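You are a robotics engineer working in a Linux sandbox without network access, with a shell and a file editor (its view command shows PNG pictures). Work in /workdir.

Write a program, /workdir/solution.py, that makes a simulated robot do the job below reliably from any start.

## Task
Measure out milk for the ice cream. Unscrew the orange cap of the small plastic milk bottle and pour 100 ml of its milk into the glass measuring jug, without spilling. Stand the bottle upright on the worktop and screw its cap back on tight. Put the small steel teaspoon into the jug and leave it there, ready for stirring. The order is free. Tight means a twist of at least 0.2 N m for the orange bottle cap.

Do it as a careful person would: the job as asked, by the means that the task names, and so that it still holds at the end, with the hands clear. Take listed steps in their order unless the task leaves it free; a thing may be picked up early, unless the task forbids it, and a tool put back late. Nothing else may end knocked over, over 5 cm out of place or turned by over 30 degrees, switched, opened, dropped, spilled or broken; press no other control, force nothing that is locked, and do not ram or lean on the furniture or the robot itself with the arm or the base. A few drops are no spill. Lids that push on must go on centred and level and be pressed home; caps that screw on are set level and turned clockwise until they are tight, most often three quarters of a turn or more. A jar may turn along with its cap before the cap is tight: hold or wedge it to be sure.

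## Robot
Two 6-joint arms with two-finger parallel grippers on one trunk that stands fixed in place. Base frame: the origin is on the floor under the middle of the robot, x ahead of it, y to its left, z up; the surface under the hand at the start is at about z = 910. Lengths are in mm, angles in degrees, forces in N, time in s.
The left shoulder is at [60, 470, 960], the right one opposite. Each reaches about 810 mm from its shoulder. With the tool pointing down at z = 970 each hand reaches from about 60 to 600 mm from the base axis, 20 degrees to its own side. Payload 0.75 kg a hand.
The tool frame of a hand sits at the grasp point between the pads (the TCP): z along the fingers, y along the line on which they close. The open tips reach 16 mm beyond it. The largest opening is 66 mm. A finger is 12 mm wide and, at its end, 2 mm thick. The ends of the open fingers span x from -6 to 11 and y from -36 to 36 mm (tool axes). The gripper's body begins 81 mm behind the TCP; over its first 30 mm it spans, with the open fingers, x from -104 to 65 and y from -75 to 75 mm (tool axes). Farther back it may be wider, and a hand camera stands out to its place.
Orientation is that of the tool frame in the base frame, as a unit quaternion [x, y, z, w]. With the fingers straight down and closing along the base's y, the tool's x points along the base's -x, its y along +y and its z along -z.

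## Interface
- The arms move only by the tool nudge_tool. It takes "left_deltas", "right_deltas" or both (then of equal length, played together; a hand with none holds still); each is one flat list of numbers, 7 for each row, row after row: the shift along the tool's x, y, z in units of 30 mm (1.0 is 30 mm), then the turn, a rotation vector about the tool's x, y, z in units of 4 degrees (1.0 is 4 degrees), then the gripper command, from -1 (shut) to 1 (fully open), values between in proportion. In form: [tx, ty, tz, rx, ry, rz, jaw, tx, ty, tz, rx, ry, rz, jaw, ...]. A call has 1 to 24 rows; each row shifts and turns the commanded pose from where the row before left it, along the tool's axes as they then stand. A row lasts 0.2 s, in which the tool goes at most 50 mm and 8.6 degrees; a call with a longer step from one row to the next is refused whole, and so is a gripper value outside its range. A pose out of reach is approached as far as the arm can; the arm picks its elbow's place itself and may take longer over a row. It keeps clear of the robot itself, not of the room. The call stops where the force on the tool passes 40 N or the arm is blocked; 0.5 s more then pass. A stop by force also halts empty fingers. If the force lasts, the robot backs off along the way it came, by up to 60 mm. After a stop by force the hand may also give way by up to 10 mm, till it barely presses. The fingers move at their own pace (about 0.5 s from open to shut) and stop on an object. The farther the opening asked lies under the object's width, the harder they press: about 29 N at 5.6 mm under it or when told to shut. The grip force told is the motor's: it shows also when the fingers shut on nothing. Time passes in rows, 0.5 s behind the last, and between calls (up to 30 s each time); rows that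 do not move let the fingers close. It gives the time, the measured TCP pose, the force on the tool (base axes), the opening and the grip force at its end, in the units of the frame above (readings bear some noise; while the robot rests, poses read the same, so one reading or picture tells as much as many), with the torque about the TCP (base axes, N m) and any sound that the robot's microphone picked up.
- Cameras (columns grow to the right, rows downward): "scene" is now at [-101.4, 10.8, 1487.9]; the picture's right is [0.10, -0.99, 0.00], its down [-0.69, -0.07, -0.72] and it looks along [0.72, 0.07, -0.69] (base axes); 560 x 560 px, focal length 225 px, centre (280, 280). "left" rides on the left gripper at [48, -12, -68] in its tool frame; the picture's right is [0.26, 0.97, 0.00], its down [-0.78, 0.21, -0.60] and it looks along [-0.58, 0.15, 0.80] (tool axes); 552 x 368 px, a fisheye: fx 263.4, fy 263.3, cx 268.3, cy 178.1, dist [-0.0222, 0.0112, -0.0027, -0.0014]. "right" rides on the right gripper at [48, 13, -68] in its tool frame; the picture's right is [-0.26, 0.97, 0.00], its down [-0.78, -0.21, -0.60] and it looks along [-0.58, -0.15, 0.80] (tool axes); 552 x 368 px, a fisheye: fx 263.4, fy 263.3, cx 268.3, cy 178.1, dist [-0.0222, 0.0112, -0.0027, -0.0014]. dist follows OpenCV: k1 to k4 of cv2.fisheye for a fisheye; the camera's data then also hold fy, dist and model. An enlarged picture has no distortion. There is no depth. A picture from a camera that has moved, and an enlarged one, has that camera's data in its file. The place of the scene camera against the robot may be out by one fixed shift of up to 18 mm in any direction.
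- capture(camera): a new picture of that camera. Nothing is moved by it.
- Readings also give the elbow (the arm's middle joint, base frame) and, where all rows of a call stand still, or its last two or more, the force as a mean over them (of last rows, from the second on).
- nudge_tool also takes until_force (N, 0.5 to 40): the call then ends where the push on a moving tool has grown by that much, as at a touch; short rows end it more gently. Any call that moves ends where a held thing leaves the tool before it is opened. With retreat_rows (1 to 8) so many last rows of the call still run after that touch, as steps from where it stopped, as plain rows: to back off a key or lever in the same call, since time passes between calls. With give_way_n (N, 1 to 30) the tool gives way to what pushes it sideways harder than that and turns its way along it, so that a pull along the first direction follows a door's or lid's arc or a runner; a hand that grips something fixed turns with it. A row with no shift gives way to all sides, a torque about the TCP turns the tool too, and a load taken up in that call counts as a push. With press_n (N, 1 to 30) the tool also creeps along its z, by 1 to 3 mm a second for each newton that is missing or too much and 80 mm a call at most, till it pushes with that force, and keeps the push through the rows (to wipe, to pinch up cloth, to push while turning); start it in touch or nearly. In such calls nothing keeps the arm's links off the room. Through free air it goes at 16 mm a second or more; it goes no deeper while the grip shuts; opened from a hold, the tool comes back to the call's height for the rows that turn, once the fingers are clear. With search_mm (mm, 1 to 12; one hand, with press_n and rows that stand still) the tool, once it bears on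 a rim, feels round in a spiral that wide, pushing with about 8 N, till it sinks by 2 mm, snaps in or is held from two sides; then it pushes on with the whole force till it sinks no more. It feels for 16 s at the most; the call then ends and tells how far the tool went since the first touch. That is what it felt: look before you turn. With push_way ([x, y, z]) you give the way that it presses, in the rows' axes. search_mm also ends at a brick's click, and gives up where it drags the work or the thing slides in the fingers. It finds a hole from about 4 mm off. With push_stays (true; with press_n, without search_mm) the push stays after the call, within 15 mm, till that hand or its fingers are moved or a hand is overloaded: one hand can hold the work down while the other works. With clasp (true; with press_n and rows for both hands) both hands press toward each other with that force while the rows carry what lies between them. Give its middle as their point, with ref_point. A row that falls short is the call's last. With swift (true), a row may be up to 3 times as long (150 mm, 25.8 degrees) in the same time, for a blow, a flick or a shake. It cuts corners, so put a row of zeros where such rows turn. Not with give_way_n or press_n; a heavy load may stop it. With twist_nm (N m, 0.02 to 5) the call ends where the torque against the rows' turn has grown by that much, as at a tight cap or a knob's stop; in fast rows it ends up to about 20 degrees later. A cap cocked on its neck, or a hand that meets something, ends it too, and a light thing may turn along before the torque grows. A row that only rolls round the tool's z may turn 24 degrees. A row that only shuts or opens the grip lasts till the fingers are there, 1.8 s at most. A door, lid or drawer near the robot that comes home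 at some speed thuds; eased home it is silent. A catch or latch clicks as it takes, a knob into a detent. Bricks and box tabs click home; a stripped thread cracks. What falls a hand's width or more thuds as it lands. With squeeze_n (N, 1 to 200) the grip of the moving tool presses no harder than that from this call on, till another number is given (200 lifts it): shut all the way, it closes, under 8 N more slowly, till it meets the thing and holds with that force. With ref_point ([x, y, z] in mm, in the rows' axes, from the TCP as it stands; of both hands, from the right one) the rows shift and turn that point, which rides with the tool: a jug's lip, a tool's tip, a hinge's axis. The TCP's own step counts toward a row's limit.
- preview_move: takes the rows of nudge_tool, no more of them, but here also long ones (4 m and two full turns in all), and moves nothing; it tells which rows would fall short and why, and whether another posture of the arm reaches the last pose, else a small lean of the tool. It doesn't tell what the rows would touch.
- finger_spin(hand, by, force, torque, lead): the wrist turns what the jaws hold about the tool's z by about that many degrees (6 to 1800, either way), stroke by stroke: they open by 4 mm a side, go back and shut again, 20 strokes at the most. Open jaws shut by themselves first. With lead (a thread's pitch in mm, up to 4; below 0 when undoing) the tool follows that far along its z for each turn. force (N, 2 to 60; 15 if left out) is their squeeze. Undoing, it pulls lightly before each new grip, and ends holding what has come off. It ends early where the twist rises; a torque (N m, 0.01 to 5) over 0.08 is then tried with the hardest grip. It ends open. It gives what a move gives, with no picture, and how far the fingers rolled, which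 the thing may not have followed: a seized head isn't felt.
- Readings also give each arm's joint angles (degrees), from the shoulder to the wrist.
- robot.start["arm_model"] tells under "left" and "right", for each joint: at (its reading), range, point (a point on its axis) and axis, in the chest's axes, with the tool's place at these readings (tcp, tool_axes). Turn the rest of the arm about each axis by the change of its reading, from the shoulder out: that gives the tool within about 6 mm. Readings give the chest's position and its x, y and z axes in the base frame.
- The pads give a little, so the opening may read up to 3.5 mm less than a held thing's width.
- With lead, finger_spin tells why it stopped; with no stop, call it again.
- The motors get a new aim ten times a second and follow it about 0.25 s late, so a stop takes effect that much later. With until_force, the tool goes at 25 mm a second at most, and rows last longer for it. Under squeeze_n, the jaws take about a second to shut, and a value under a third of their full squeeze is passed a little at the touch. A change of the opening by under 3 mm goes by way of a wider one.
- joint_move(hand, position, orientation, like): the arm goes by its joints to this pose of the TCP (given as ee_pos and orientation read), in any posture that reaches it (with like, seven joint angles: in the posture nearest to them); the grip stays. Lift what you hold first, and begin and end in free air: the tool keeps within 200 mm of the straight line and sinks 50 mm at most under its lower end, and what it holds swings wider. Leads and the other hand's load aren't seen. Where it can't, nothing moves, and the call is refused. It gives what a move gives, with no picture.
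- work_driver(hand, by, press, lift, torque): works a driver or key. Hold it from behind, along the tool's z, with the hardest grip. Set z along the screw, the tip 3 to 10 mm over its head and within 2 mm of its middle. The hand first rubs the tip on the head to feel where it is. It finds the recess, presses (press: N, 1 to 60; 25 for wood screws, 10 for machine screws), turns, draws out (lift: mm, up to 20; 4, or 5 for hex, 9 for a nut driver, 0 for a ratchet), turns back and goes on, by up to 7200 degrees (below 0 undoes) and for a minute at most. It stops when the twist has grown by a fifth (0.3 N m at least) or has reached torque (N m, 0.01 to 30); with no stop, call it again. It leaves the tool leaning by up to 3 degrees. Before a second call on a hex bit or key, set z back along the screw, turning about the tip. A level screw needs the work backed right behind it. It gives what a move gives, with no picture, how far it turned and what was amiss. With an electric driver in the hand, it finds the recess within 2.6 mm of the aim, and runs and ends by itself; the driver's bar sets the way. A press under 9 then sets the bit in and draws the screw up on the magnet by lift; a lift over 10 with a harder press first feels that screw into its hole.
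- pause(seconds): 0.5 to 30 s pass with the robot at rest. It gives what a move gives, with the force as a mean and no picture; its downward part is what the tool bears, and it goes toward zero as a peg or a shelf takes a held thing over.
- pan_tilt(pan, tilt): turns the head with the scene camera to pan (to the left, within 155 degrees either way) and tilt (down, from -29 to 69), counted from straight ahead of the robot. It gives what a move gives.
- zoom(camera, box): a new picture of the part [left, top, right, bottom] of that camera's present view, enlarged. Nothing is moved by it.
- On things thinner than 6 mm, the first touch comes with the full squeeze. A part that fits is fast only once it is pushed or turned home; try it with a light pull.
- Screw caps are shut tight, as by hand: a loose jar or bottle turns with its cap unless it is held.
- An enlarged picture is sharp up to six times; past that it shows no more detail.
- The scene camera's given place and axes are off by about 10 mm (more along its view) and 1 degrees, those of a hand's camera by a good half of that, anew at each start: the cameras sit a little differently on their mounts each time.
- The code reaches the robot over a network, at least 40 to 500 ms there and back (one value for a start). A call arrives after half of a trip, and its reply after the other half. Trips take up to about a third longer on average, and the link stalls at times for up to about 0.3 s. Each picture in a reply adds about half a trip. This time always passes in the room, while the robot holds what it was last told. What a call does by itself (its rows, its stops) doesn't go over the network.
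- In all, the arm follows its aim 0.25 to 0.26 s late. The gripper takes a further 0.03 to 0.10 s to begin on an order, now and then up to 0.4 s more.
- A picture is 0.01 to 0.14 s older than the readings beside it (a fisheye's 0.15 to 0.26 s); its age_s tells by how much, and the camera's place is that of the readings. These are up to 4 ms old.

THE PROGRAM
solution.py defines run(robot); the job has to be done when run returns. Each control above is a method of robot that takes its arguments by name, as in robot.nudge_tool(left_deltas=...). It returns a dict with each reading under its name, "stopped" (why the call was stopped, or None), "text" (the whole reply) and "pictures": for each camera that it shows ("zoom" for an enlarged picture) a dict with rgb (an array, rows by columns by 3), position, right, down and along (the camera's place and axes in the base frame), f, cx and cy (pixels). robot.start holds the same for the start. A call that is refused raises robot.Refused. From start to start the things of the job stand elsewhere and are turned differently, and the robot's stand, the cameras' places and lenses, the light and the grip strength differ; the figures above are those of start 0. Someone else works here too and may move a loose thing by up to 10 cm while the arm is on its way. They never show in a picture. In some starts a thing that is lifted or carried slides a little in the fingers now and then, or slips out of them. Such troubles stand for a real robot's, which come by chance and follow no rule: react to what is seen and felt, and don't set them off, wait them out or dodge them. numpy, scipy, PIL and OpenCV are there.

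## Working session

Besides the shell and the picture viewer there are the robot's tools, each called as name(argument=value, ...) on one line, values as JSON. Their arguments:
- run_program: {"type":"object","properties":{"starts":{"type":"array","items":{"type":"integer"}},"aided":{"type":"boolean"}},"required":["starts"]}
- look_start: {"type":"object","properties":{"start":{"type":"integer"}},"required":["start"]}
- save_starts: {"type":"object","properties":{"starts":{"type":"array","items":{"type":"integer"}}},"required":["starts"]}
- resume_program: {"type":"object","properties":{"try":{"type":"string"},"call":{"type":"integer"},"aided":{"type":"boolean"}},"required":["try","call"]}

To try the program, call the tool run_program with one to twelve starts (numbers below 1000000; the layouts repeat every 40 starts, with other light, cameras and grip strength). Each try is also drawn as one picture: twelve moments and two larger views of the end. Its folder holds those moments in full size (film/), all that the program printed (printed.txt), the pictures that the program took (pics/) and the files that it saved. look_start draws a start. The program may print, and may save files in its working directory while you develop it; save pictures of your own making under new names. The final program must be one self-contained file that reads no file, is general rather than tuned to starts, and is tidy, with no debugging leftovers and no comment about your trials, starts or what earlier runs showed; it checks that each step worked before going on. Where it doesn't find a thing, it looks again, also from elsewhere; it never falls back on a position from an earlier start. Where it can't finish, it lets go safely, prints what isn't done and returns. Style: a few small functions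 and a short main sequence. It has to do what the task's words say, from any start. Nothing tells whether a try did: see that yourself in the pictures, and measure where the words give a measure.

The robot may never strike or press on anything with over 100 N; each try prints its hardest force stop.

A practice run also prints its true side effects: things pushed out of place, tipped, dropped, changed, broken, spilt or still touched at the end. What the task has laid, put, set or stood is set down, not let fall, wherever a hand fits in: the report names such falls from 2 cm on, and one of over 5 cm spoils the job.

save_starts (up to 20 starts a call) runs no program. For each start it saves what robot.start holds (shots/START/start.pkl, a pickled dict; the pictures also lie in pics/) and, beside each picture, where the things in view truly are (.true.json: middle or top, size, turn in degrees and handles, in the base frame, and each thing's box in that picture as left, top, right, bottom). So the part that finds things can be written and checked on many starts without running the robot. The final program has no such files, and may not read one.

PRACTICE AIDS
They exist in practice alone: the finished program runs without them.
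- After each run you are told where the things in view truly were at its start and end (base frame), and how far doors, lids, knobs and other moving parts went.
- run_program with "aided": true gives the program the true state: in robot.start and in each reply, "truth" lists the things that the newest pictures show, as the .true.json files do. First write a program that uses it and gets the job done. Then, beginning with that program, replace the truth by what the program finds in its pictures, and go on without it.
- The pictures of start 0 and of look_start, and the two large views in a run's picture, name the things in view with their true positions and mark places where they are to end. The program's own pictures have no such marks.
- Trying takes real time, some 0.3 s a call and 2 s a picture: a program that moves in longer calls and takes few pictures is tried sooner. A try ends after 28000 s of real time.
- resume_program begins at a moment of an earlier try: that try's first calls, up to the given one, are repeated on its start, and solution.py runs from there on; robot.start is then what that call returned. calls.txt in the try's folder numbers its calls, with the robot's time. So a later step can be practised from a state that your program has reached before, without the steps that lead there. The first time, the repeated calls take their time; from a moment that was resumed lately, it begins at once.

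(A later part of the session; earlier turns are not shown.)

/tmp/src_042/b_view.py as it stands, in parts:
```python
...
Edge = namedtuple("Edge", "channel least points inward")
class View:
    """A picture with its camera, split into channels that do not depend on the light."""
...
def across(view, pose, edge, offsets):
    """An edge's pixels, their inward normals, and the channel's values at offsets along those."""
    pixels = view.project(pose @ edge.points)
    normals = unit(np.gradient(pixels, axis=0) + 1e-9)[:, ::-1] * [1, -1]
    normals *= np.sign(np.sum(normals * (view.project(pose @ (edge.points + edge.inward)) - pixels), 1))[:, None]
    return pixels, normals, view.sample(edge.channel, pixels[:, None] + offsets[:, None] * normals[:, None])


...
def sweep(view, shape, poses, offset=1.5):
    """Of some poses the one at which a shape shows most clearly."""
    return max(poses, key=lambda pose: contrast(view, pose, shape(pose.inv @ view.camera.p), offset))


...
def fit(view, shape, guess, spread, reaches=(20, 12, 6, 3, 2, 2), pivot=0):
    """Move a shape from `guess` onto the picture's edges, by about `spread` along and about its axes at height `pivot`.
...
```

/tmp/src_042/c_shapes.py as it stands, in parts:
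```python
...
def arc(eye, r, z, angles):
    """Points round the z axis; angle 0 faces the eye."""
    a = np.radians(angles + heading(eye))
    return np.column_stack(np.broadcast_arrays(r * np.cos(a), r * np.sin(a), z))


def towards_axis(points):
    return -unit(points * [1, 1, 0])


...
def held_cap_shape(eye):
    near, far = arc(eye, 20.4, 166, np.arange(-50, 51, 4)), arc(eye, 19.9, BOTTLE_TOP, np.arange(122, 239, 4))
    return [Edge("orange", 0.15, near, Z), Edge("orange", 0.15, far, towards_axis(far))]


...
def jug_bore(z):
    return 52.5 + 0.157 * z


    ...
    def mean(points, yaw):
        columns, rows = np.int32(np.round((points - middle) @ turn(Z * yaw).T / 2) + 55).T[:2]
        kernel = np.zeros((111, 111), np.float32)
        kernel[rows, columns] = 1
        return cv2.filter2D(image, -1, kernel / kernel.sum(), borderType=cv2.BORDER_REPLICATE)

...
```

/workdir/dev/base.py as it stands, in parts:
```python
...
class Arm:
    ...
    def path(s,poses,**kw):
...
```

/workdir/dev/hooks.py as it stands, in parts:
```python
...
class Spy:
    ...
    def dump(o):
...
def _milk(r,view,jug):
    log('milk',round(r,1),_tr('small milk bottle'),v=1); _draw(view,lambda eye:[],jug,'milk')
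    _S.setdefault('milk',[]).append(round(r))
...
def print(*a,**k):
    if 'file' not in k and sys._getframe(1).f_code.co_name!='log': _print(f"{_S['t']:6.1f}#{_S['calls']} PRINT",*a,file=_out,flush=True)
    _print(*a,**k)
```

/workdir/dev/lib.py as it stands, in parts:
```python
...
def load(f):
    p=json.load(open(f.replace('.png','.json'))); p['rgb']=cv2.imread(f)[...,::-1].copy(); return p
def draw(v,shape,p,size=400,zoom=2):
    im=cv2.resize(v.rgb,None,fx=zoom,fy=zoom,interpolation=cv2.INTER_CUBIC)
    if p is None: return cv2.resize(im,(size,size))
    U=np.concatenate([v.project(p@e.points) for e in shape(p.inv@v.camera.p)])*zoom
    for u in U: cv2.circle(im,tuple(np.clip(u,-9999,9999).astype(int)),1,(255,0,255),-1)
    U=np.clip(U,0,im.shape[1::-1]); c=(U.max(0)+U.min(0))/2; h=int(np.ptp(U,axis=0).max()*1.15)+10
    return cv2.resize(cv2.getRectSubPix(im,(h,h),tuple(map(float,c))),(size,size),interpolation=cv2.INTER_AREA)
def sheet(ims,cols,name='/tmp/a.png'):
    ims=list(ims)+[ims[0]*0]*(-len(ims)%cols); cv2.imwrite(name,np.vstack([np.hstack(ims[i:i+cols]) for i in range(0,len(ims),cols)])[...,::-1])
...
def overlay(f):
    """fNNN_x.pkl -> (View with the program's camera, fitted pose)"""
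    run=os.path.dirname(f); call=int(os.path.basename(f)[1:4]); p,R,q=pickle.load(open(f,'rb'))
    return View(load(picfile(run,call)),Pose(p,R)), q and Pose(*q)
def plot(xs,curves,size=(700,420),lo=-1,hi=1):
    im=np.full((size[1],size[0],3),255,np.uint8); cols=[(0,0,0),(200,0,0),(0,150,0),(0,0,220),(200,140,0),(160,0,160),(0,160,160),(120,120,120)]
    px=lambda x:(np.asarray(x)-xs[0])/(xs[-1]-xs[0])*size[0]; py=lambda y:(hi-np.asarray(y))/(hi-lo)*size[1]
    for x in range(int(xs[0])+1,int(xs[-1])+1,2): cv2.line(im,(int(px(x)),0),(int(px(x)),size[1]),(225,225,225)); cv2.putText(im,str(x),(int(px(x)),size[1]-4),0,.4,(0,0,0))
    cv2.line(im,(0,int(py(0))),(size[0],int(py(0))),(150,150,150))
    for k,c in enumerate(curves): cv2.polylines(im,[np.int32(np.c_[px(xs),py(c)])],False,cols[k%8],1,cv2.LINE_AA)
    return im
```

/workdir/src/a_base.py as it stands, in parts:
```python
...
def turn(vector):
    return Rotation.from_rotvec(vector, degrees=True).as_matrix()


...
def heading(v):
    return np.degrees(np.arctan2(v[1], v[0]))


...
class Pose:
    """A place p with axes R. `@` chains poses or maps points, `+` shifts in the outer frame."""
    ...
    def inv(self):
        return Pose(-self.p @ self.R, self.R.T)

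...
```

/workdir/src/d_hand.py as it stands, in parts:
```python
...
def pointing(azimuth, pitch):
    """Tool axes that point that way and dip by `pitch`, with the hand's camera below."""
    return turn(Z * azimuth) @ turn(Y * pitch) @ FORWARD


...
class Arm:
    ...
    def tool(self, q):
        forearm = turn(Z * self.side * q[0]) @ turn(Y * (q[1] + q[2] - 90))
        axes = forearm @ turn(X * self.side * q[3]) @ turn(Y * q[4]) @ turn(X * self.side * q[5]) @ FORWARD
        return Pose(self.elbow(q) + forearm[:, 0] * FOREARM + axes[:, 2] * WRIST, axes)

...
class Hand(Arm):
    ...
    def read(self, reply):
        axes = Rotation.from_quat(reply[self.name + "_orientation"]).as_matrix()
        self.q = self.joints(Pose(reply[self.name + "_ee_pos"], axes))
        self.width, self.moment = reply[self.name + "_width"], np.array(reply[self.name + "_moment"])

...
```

```bash
cd /workdir && grep -E "milk|PRINT|jug floor" runs/050_start131/log.txt | cut -c1-60 | tr '\n' ';' | cut -c1-1200; echo; grep "find jug" runs/050_start131/log.txt | sed -n '8,22p' | cut -c1-90; cat dev/mcrop.py; python3 dev/mcrop.py $(ls runs/050_start131/f*_milk.pkl | sed -n '5,16p')
```

```text
  67.1#48 jug floor change 0.192; 154.4#117 PRINT Trying again, as the bottle was moved.; 272.6#184 milk 0.0 ; 286.8#190 milk 0.0 ; 301.0#196 milk 0.0 ; 315.1#202 milk 0.0 ; 329.3#208 milk 0.0 ; 343.1#214 milk 25.5 ; 356.8#220 milk 63.5 ; 370.3#226 milk 84.3 ; 383.9#232 milk 89.1 ; 397.6#238 milk 0.0 ; 411.0#244 milk 0.0 ; 424.8#250 milk 0.0 ; 450.4#269 milk 0.0 ; 450.4#269 PRINT Trying again, as the jug shows only 0 ml.; 476.7#280 milk 0.0 ; 490.6#286 milk 0.0 ; 504.5#292 milk 0.0 ; 517.9#298 milk 0.0 ; 531.7#304 milk 0.0 ; 545.8#310 milk 0.0 ; 559.8#316 milk 0.0 ; 594.1#334 PRINT Trying again, as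 the milk was not seen to r; 630.7#356 PRINT Trying again, as the milk was not seen to r; 667.0#378 PRINT Giving up on the milk, as the milk was not ; 733.6#411 PRINT Not done: pour the milk.;

  67.1#49 find jug 0.75 [586.  166.3 909.9] r[-0.  -0.  43.2] 
  67.1#50 find jug 0.75 [586.1 166.2 909.9] r[-0.  -0.  43.3] 
 172.7#125 find jug 0.75 [586.1 166.3 909.8] r[-0.  -0.  43.3] 
 255.6#178 find jug 0.75 [586.  166.3 909.9] r[-0.  -0.  43.3] 
 272.6#184 find jug 0.68 [586.1 166.3 909.8] r[-0.  -0.  43.4] 
 286.8#190 find jug 0.7 [586.2 166.3 909.8] r[-0.  -0.1 43.7] 
 301.0#196 find jug 0.72 [586.  166.2 909.9] r[-0.  -0.  44.3] 
 315.1#202 find jug 0.7 [586.2 166.2 909.8] r[-0. -0. 43.] 
 329.3#208 find jug 0.68 [586.4 166.3 909.6] r[-0.  -0.1 63.1] 
 343.1#214 find jug 0.6 [587.1 166.2 909.2] r[-0.2 -0.  67.6] 
 356.8#220 find jug 0.61 [586.5 166.3 909.6] r[-0.1 -0.  72.8] 
 370.3#226 find jug 0.6 [586.5 166.2 909.6] r[-0.1 -0.1 44.8] 
 383.9#232 find jug 0.6 [586.5 166.2 909.6] r[-0.1 -0.  43.8] 
 397.6#238 find jug 0.6 [586.7 166.3 909.5] r[-0.1 -0.1 76.8] 
 411.0#244 find jug 0.6 [586.5 166.2 909.6] r[-0.1 -0.  75.4] 
exec(open('/workdir/dev/lib.py').read())
ims=[]
for f in sys.argv[1:]:
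    v,jug=overlay(f); c=v.project(jug@(Z*14)); r=cv2.getRectSubPix(v.rgb,(210,160),tuple(map(float,c)))
    r=cv2.resize(r,(546,416),interpolation=cv2.INTER_CUBIC).astype(float); m=np.percentile(r,97); r=(np.clip((r/m-0.3)/0.75,0,1)*255).astype(np.uint8)
    cv2.putText(r,f[5:-9],(4,14),0,.5,(255,0,255)); ims.append(r)
sheet(ims,3)
```

View /tmp/a.png

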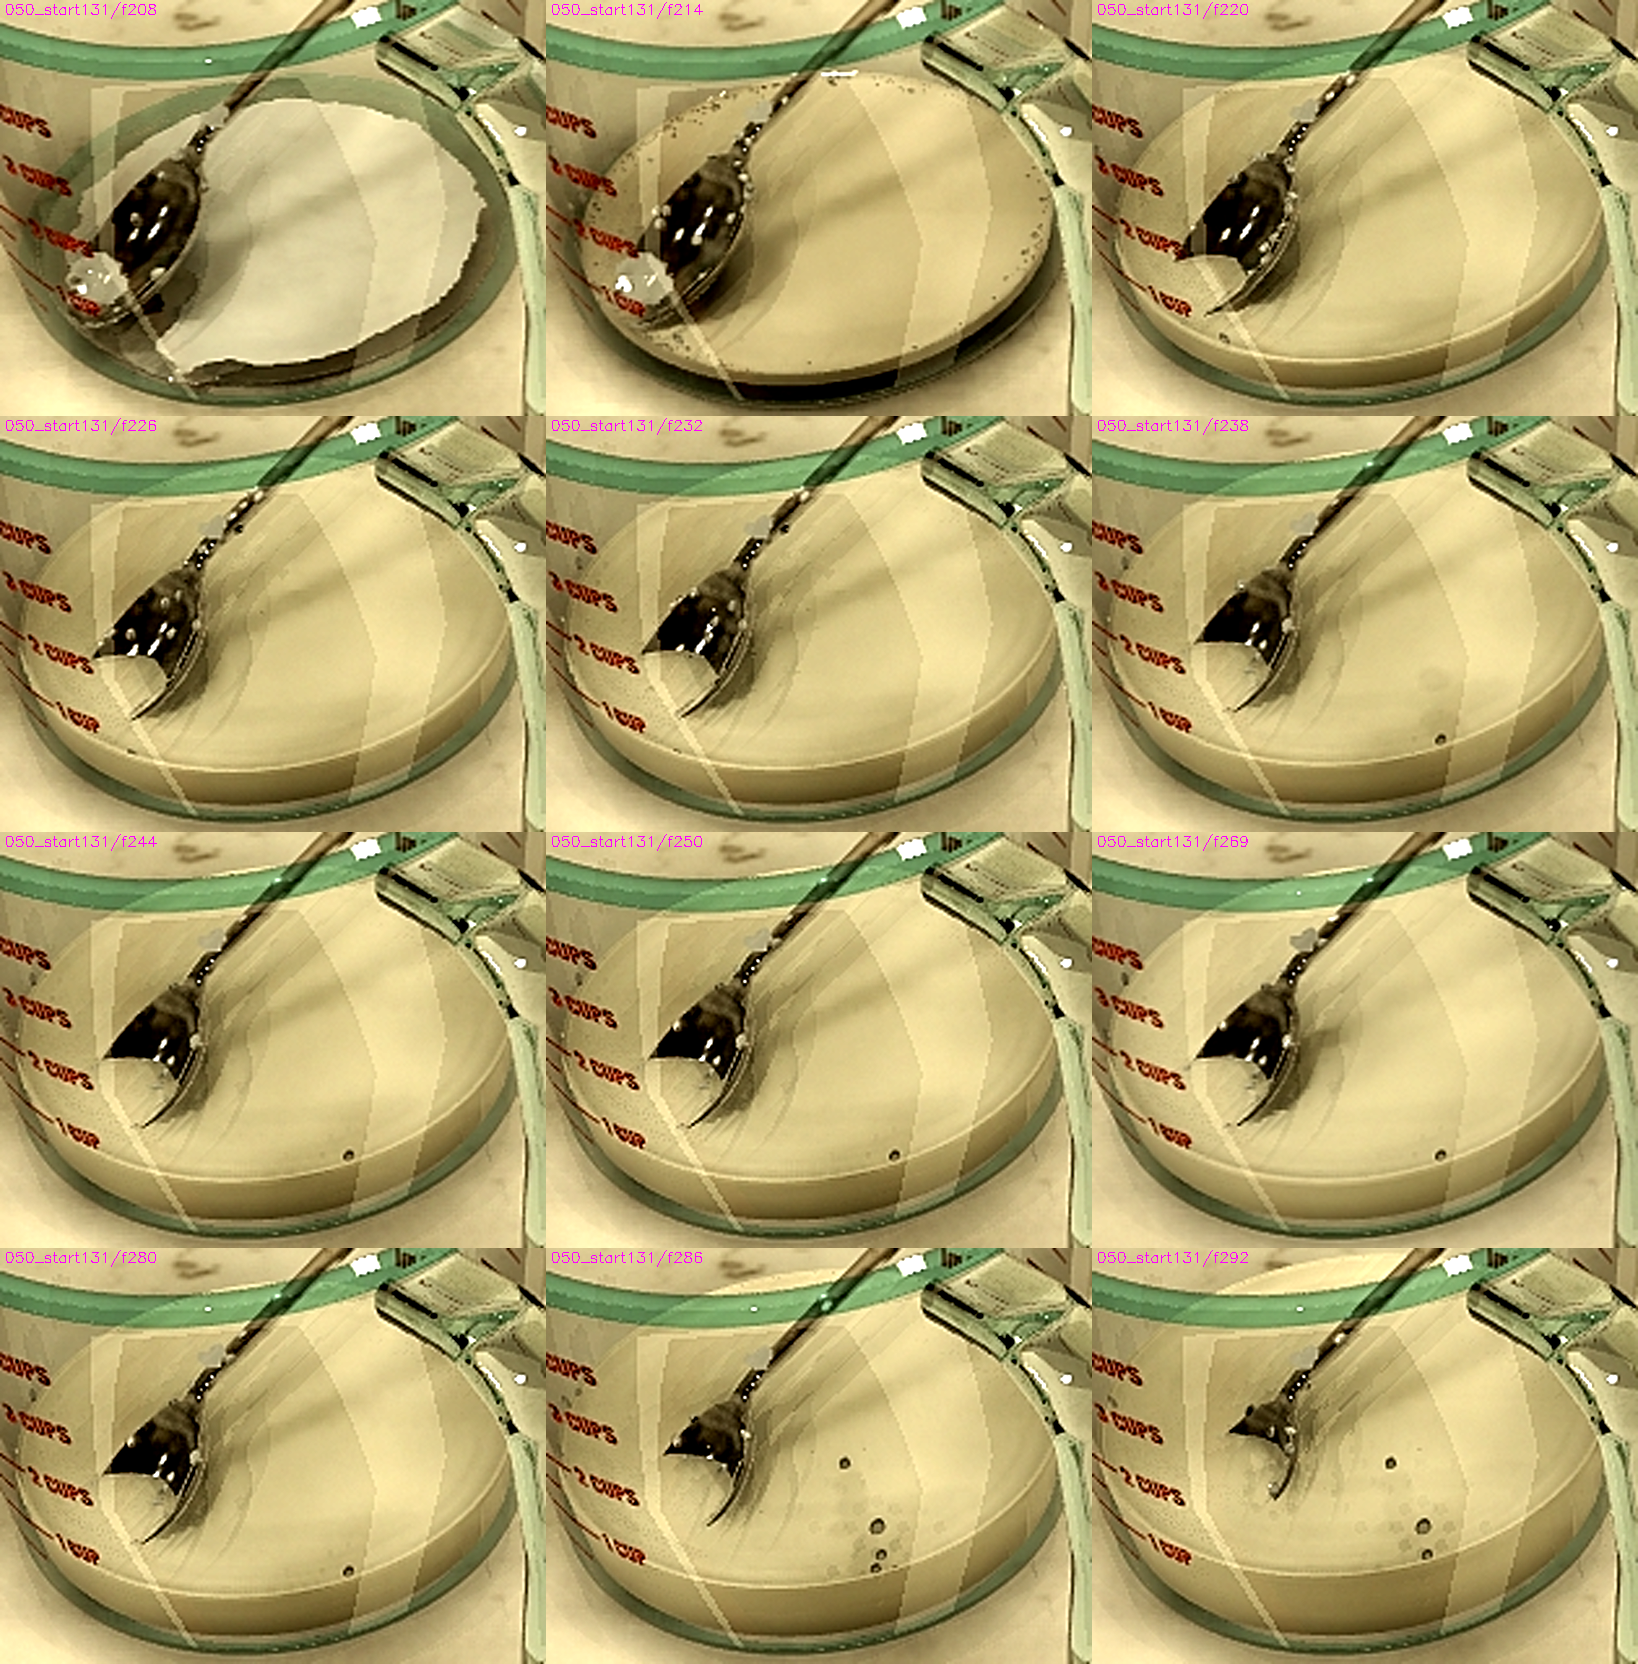

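```bash
cd /workdir && cat > dev/mset.py <<'E'
# cache: for every milk picture, raw edge profiles (angle x height) of the bright / green / orange channels
exec(open('/workdir/dev/lib.py').read())
import re
H=np.arange(8,42,.1); A=np.arange(-180,180,2.)
old=pickle.load(open('/tmp/mset.pkl','rb')) if os.path.exists('/tmp/mset.pkl') else {}
for f in sorted(glob.glob('runs/0[3-9]*/f*_milk.pkl')):
    if f in old or f<'runs/038': continue
    try: v,jug=overlay(f)
    except Exception as e: continue
    eye=jug.inv@v.camera.p; D={}
    for ch in('bright','green','orange'):
        S=[];V=[]
        for z in H:
            e=arc(eye,jug_bore(z),z,A); x=across(v,jug,Edge(ch,.02,e,towards_axis(e)),np.array([-1,1.]))[2]; S.append(x[:,1]-x[:,0]); V.append(x.mean(1))
        D[ch]=np.float16(S); D[ch+'v']=np.float16(V)
    D['eye']=eye; old[f]=D
pickle.dump(old,open('/tmp/mset.pkl','wb')); print(len(old))
E
time python3 dev/mset.py; cat > /tmp/z.py <<'E'
exec(open('/workdir/dev/lib.py').read())
H=np.arange(8,42,.1); A=np.arange(-180,180,2.); M=pickle.load(open('/tmp/mset.pkl','rb'))
runs=sorted({os.path.dirname(f) for f in M}); ims=[]
g=lambda c:ndimage.gaussian_filter1d(c,3)
for d in runs:
    fs=sorted(f for f in M if f.startswith(d+'/')); f=fs[-2] if '131' not in d else fs[10]
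    D=M[f]; T=np.tanh(np.nan_to_num(D['bright'].astype(float))/.06); O=np.tanh(np.nan_to_num(D['orange'].astype(float))/.03)
    im=plot(H[:200],[g(T[:,np.abs(A)>=105].mean(1))[:200],g(T[:,np.abs(A)<=70].mean(1))[:200],g(O[:,np.abs(A)>=105].mean(1))[:200],g(O[:,np.abs(A)<=70].mean(1))[:200]],(270,190))
    cv2.putText(im,d[5:],(4,14),0,.45,(0,0,0)); ims.append(im)
sheet(ims,5)
E
python3 /tmp/z.py
```

```text
236
real	3m0.677s
user	2m58.051s
sys	0m1.084s
```

View /tmp/a.png

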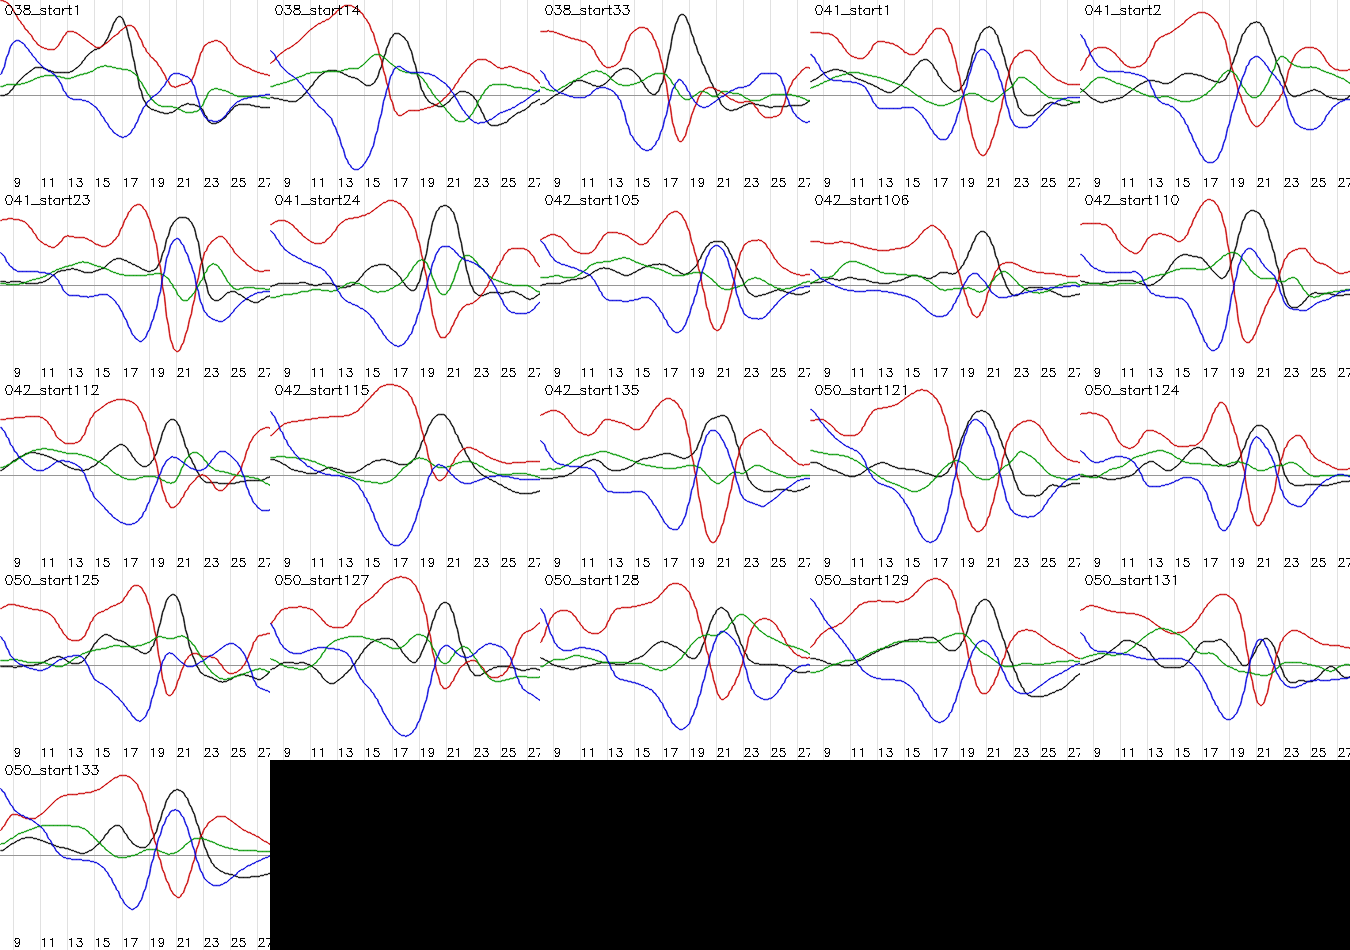

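```bash
cd /workdir && cat > /tmp/z.py <<'E'
exec(open('/workdir/dev/lib.py').read())
H=np.arange(8,42,.1); A=np.arange(-180,180,2.); M=pickle.load(open('/tmp/mset.pkl','rb'))
runs=sorted({os.path.dirname(f) for f in M})
g=lambda c:ndimage.gaussian_filter1d(c,4)
vol=lambda L:np.pi*jug_bore(7+max(L-7,0)/2)**2*max(L-7,0)/1000
for d in runs:
    out=[]
    for f in sorted(f for f in M if f.startswith(d+'/'))[3:15]:
        D=M[f]; B=np.nan_to_num(D['bright'].astype(float)); O=np.nan_to_num(D['orange'].astype(float))
        far=g(np.tanh(B/.06)[:,np.abs(A)>=105].mean(1)); near=g(np.tanh((B/2-O)/.045)[:,np.abs(A)<=70].mean(1))
        s=near[:-31]-near[31:]+far[31:]; i=s.argmax(); s2=s[np.abs(np.arange(len(s))-i)>15].max()
        out.append(f"{vol(H[i]):.0f}({s[i]:.1f}/{s2:.1f})")
    print(d[5:].replace('start',''),' '.join(out))
E
python3 /tmp/z.py
```

```text
038_1 66(0.3/0.2) 161(0.3/0.3) 9(1.1/0.2) 9(1.1/0.3) 9(0.9/0.7) 9(0.9/0.7) 9(0.9/0.7)
038_14 168(0.4/0.3) 42(0.4/0.4) 229(0.3/0.3) 55(2.0/0.5) 68(1.8/0.7) 81(1.9/0.7)
038_33 196(0.5/0.3) 195(0.5/0.3) 23(0.6/0.6) 45(1.9/0.7) 57(1.6/0.4) 66(1.7/0.4) 78(1.9/0.6) 90(1.9/0.4)
041_1 61(0.3/0.2) 60(0.3/0.3) 9(1.1/0.3) 55(2.2/0.5) 83(1.8/0.7) 100(1.9/0.5) 100(2.0/0.5) 101(2.0/0.5)
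041_2 176(0.5/0.4) 173(0.6/0.5) 175(0.6/0.6) 64(1.6/0.4) 91(1.5/0.9) 103(1.6/0.6) 100(1.9/0.8) 101(1.9/0.9)
041_23 95(0.4/0.3) 97(0.4/0.3) 9(0.9/0.4) 58(2.4/0.6) 82(2.3/0.9) 97(2.3/0.8) 103(2.1/0.4) 103(2.2/0.3) 103(2.2/0.4)
041_24 194(0.5/0.2) 191(0.5/0.4) 9(0.7/0.3) 55(2.2/0.5) 79(2.1/0.7) 94(2.1/0.7) 102(2.1/0.8) 99(2.2/0.9) 100(2.2/0.8)
042_105 90(0.4/0.3) 287(0.3/0.3) 18(0.6/0.4) 53(2.0/0.4) 85(1.9/0.5) 86(1.9/0.6) 103(1.7/0.5) 102(2.0/0.6)
042_106 233(0.1/0.1) 84(0.2/0.1) 211(0.2/0.2) 50(1.6/0.3) 80(1.5/0.2) 92(1.4/0.3) 94(1.4/0.3) 96(1.4/0.3) 97(1.4/0.3)
042_110 107(0.4/0.4) 109(0.7/0.3) 9(0.8/0.5) 59(2.4/0.7) 78(2.2/0.6) 98(2.2/0.7) 97(2.3/0.8)
042_112 196(0.4/0.2) 197(0.4/0.4) 193(0.4/0.3) 51(1.6/0.6) 81(1.7/0.7) 87(1.6/0.6) 89(1.7/0.6) 99(1.6/0.5) 98(1.9/0.6)
042_115 263(0.0/0.0) 121(0.2/0.1) 35(2.1/0.9) 68(1.8/0.7) 82(1.7/0.7) 96(1.6/0.6) 97(1.6/0.7) 96(1.7/0.7)
042_135 292(0.2/0.2) 106(0.3/0.3) 9(1.1/0.4) 55(2.4/0.5) 89(2.1/0.8) 100(2.0/0.6) 100(2.0/0.6)
050_121 86(0.3/0.2) 87(0.4/0.3) 9(1.0/0.4) 60(2.1/0.6) 81(2.1/0.8) 94(2.1/0.8) 94(2.1/0.8) 94(2.2/0.9)
050_124 286(0.3/0.3) 98(0.3/0.3) 9(0.4/0.3) 54(2.0/0.4) 91(1.8/0.5) 91(1.8/0.5) 104(1.7/0.4) 103(2.0/0.4)
050_125 199(0.4/0.2) 197(0.4/0.3) 196(0.4/0.4) 60(1.7/0.4) 79(1.9/0.4) 99(1.7/0.5) 98(1.9/0.4)
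050_127 196(0.4/0.2) 194(0.5/0.3) 195(0.5/0.4) 68(1.9/0.5) 85(1.8/0.7) 101(1.8/0.6) 99(2.0/0.7)
050_128 179(0.4/0.4) 177(0.4/0.3) 175(0.4/0.4) 58(1.6/0.4) 85(1.4/0.6) 99(1.6/0.6) 105(1.8/0.5) 104(2.0/0.6)
050_129 171(0.4/0.3) 169(0.3/0.3) 9(0.6/0.4) 67(1.8/0.9) 93(1.9/0.7) 94(1.9/0.8) 100(1.8/0.6) 99(2.0/0.9)
050_131 194(0.2/0.2) 76(0.4/0.4) 9(0.6/0.5) 63(1.9/0.5) 85(1.7/0.3) 91(1.5/0.3) 105(1.3/0.2) 106(1.3/0.2) 106(1.3/0.2) 105(1.5/0.2) 106(1.3/0.2) 138(1.1/0.3)
050_133 279(0.3/0.2) 276(0.4/0.3) 9(0.5/0.2) 57(1.8/0.6) 81(1.7/0.8) 101(1.9/0.7) 100(2.0/1.0)
```

```bash
cd /workdir && grep " milk" runs/038_start1/log.txt | cut -c1-40 | tr '\n' ';'; python3 dev/mcrop.py $(ls runs/038_start1/f*_milk.pkl | sed -n '6p;8p;10p') && python3 -c "
import cv2; im=cv2.imread('/tmp/a.png'); cv2.imwrite('/tmp/a.png',cv2.resize(im,None,fx=.7,fy=.7,interpolation=cv2.INTER_AREA))"
```

```text
 414.9#240 milk 0.0 bottle:[603.0, -185.; 429.6#246 milk 0.0 bottle:[605.0, -187.; 444.4#252 milk 0.0 bottle:[605.0, -185.; 459.1#258 milk 0.0 bottle:[605.0, -185.; 474.2#264 milk 0.0 bottle:[605.0, -184.; 488.8#270 milk 21.8 bottle:[605.0, -184; 503.9#276 milk 53.2 bottle:[605.0, -183; 518.5#282 milk 76.7 bottle:[604.0, -183; 532.9#288 milk 79.6 bottle:[605.0, -183; 548.3#294 milk 96.7 bottle:[604.0, -183; 579.4#311 milk [0, 0, 0, 0, 0, 22, 53, ;
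```

View /tmp/a.png

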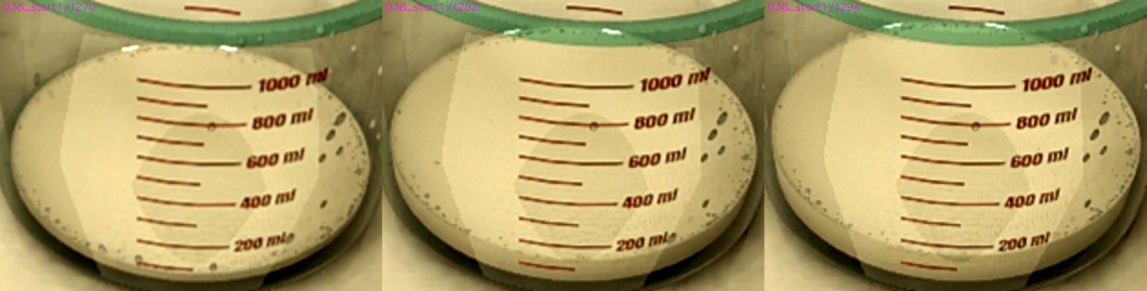

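```bash
cd /workdir && cat > /tmp/z.py <<'E'
exec(open('/workdir/dev/lib.py').read())
exec(open('/workdir/src/d_hand.py').read())
ims=[]
for d in sorted(glob.glob('runs/050_*')+glob.glob('runs/042_*')):
  row=[]
  for name,side in(('left',-1),('right',1)):
    pic=load(f'{d}/pics/000_{name}.png'); tool=Pose([300,-470*side,1158.5],pointing(0,90))
    given=tool.inv@View(pic).camera
    fingers,share=fit(View(pic,given),finger_shape,Pose(),[5]*3+[.4]*3,(40,20,10,5,3)); row.append(f"{share:.2f} {fingers.p.round(1)}")
    if '121' in d: ims.append(draw(View(pic,given),finger_shape,fingers,420))
  print(d[-3:],*row)
v,p=overlay('runs/050_start121/f123_cap_shape.pkl'); ims.append(draw(v,cap_shape,p,420,4))
sheet(ims,3)
v,p=overlay('runs/050_start121/f218_neck_shape.pkl'); v.channels['bright']=v.channels['bright']/4-v.channels['orange']
g=sweep(v,neck_shape,[p+[x,y,0] for x,y in product(np.arange(-9,10,1.5),repeat=2)],6); q,s=fit(v,neck_shape,g,(3,3,5,.01,.01,.01),(12,6,3,3)); print(q.p-p.p,s)
E
python3 /tmp/z.py
```

```text
105 0.94 [ 2.8 -0.8 -6.4] 1.00 [ 6.2 -1.2 -5.2]
106 1.00 [-2.8  1.1 11. ] 0.99 [ 0.9  5.3 -3.5]
110 0.83 [-3.5  1.3  4.4] 0.99 [-3.2 -0.6 -0.6]
112 0.94 [-0.9  1.5  4.7] 0.00 [0. 0. 0.]
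115 0.90 [-4.6  4.7  7.7] 1.00 [-2.5  6.2 -0.2]
135 0.81 [ 0.3 -2.2 -5.3] 0.97 [0.4 4.5 1.2]
121 0.94 [ 5.3 -3.3  1.1] 0.04 [-26.2  17.7   2.1]
124 1.00 [ 5.4  3.  -2.2] 0.99 [-6.3 -0.1  5. ]
125 1.00 [1.4 1.9 4.7] 0.99 [-10.2   0.   -0.9]
127 1.00 [-4.7  0.7  6.5] 0.99 [-8.1 -4.9 14.7]
128 0.99 [-3.3 -5.2 -2.1] 0.99 [-3.6 -5.7 -0.9]
129 1.00 [-3.1  0.3 11.5] 1.00 [-5.1 -7.6 -0.3]
131 1.00 [-6.5  5.9 10.3] 0.99 [-0.7 -2.1 11.6]
133 0.96 [ 5.4  4.7 -0.8] 0.99 [ 8.1  0.2 -4.2]
[ 1.44 -5.14  4.77] 0.64
```

View /tmp/a.png

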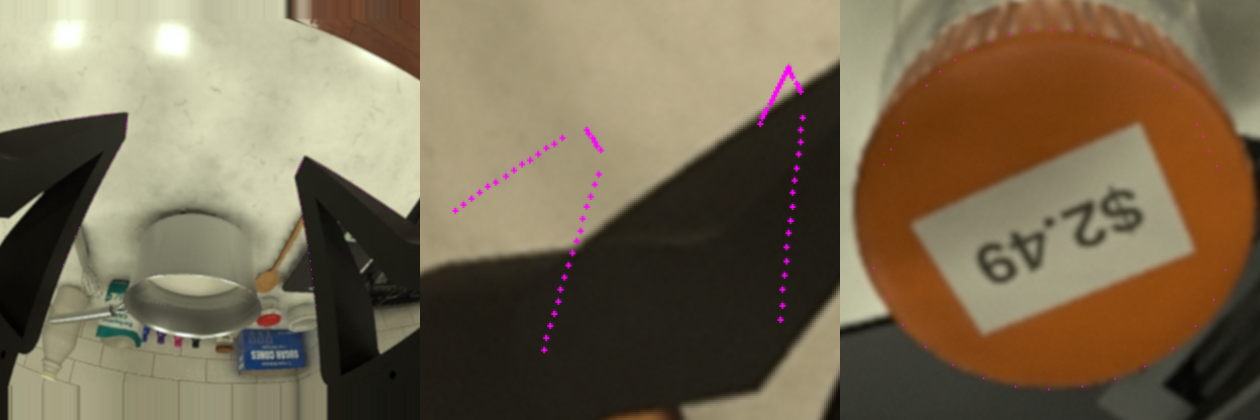

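```bash
cd /workdir && cat > /tmp/z.py <<'E'
exec(open('/workdir/dev/lib.py').read())
ims=[]
for d in sorted(glob.glob('runs/050_*')+glob.glob('runs/042_*')):
  caps=[f for f in sorted(glob.glob(d+'/f*_cap_shape.pkl')) if 'held' not in f]; held=sorted(glob.glob(d+'/f*held_cap_shape.pkl'))
  row=[]
  for f,sh,sp,re in ((caps[-1],cap_shape,(6,6,3,.01,.01,.01),(40,20,12,6,3,2)),(held[1],held_cap_shape,(3,3,3,.01,.01,.01),(12,6,3,2))):
    v,p=overlay(f); o=v.channels['orange'].copy(); R=turn(Z*heading(p.inv@v.camera.p))
    for k in (99,1):
      v.channels['orange']=k*np.tanh(o/k); q,s=fit(v,sh,p,sp,re); row.append(f"{s:.2f}{((p.inv@q.p)@R).round(1)}")
    if d[-3:] in('121','135'): ims.append(draw(v,sh,q,330,4))
  print(d[-3:],*row)
sheet(ims,4)
E
python3 /tmp/z.py
```

```text
105 0.79[-0.  0. -0.] 0.76[ 0.3 -0.2  0.7] 0.95[0. 0. 0.] 0.95[0.2 0.1 0.7]
106 0.97[-0.  0. -0.] 0.97[ 0.3 -0.   0.9] 0.91[ 0. -0.  0.] 0.96[ 0.2 -0.1  0.2]
110 0.92[-0.  0. -0.] 0.89[ 0.3 -0.1  0.8] 0.93[-0. -0. -0.] 0.95[ 0.2 -0.1  0.3]
112 0.87[-0.  0. -0.] 0.79[0.3 0.1 0.7] 0.96[ 0. -0.  0.] 0.96[0.2 0.  0.6]
115 0.89[-0.  0. -0.] 0.76[ 0.4 -0.1  1. ] 0.88[-0.  0.  0.] 0.88[ 0.2 -0.   0.3]
135 0.84[ 0. -0.  0.] 0.87[0.2 0.  0.4] 0.89[-0. -0. -0.] 0.86[ 0.1 -0.   0.2]
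121 0.53[ 0. -0.  0.] 0.82[ 5.3 -0.5  5.7] 0.66[-0. -0. -0.] 0.86[5.3 0.1 5.3]
124 0.71[-0.  0. -0.] 0.74[ 0.3 -0.2  0.6] 1.00[ 0. -0.  0.] 1.00[ 0.4 -0.1  1. ]
125 0.79[ 0. -0.  0.] 0.82[0.3 0.  0.3] 1.00[-0. -0. -0.] 1.00[ 0.5 -0.   0.9]
127 0.89[-0.  0. -0.] 0.82[0.3 0.1 0.7] 0.98[ 0. -0.  0.] 0.98[ 0.4 -0.1  1. ]
128 0.84[-0.  0. -0.] 0.84[0.2 0.1 0.4] 0.96[-0. -0. -0.] 0.93[ 0.3 -0.1  0.8]
129 0.82[ 0. -0.  0.] 0.82[ 0.4 -0.   0.6] 0.93[-0. -0. -0.] 0.91[ 0.5 -0.   1. ]
131 0.84[0. 0. 0.] 0.76[0.5 0.2 1.5] 1.00[ 0. -0.  0.] 0.96[ 0.4 -0.   1. ]
133 0.79[ 0. -0.  0.] 0.74[0.2 0.  0.6] 0.93[-0.  0. -0.] 0.89[ 0.2 -0.1  0.8]
```

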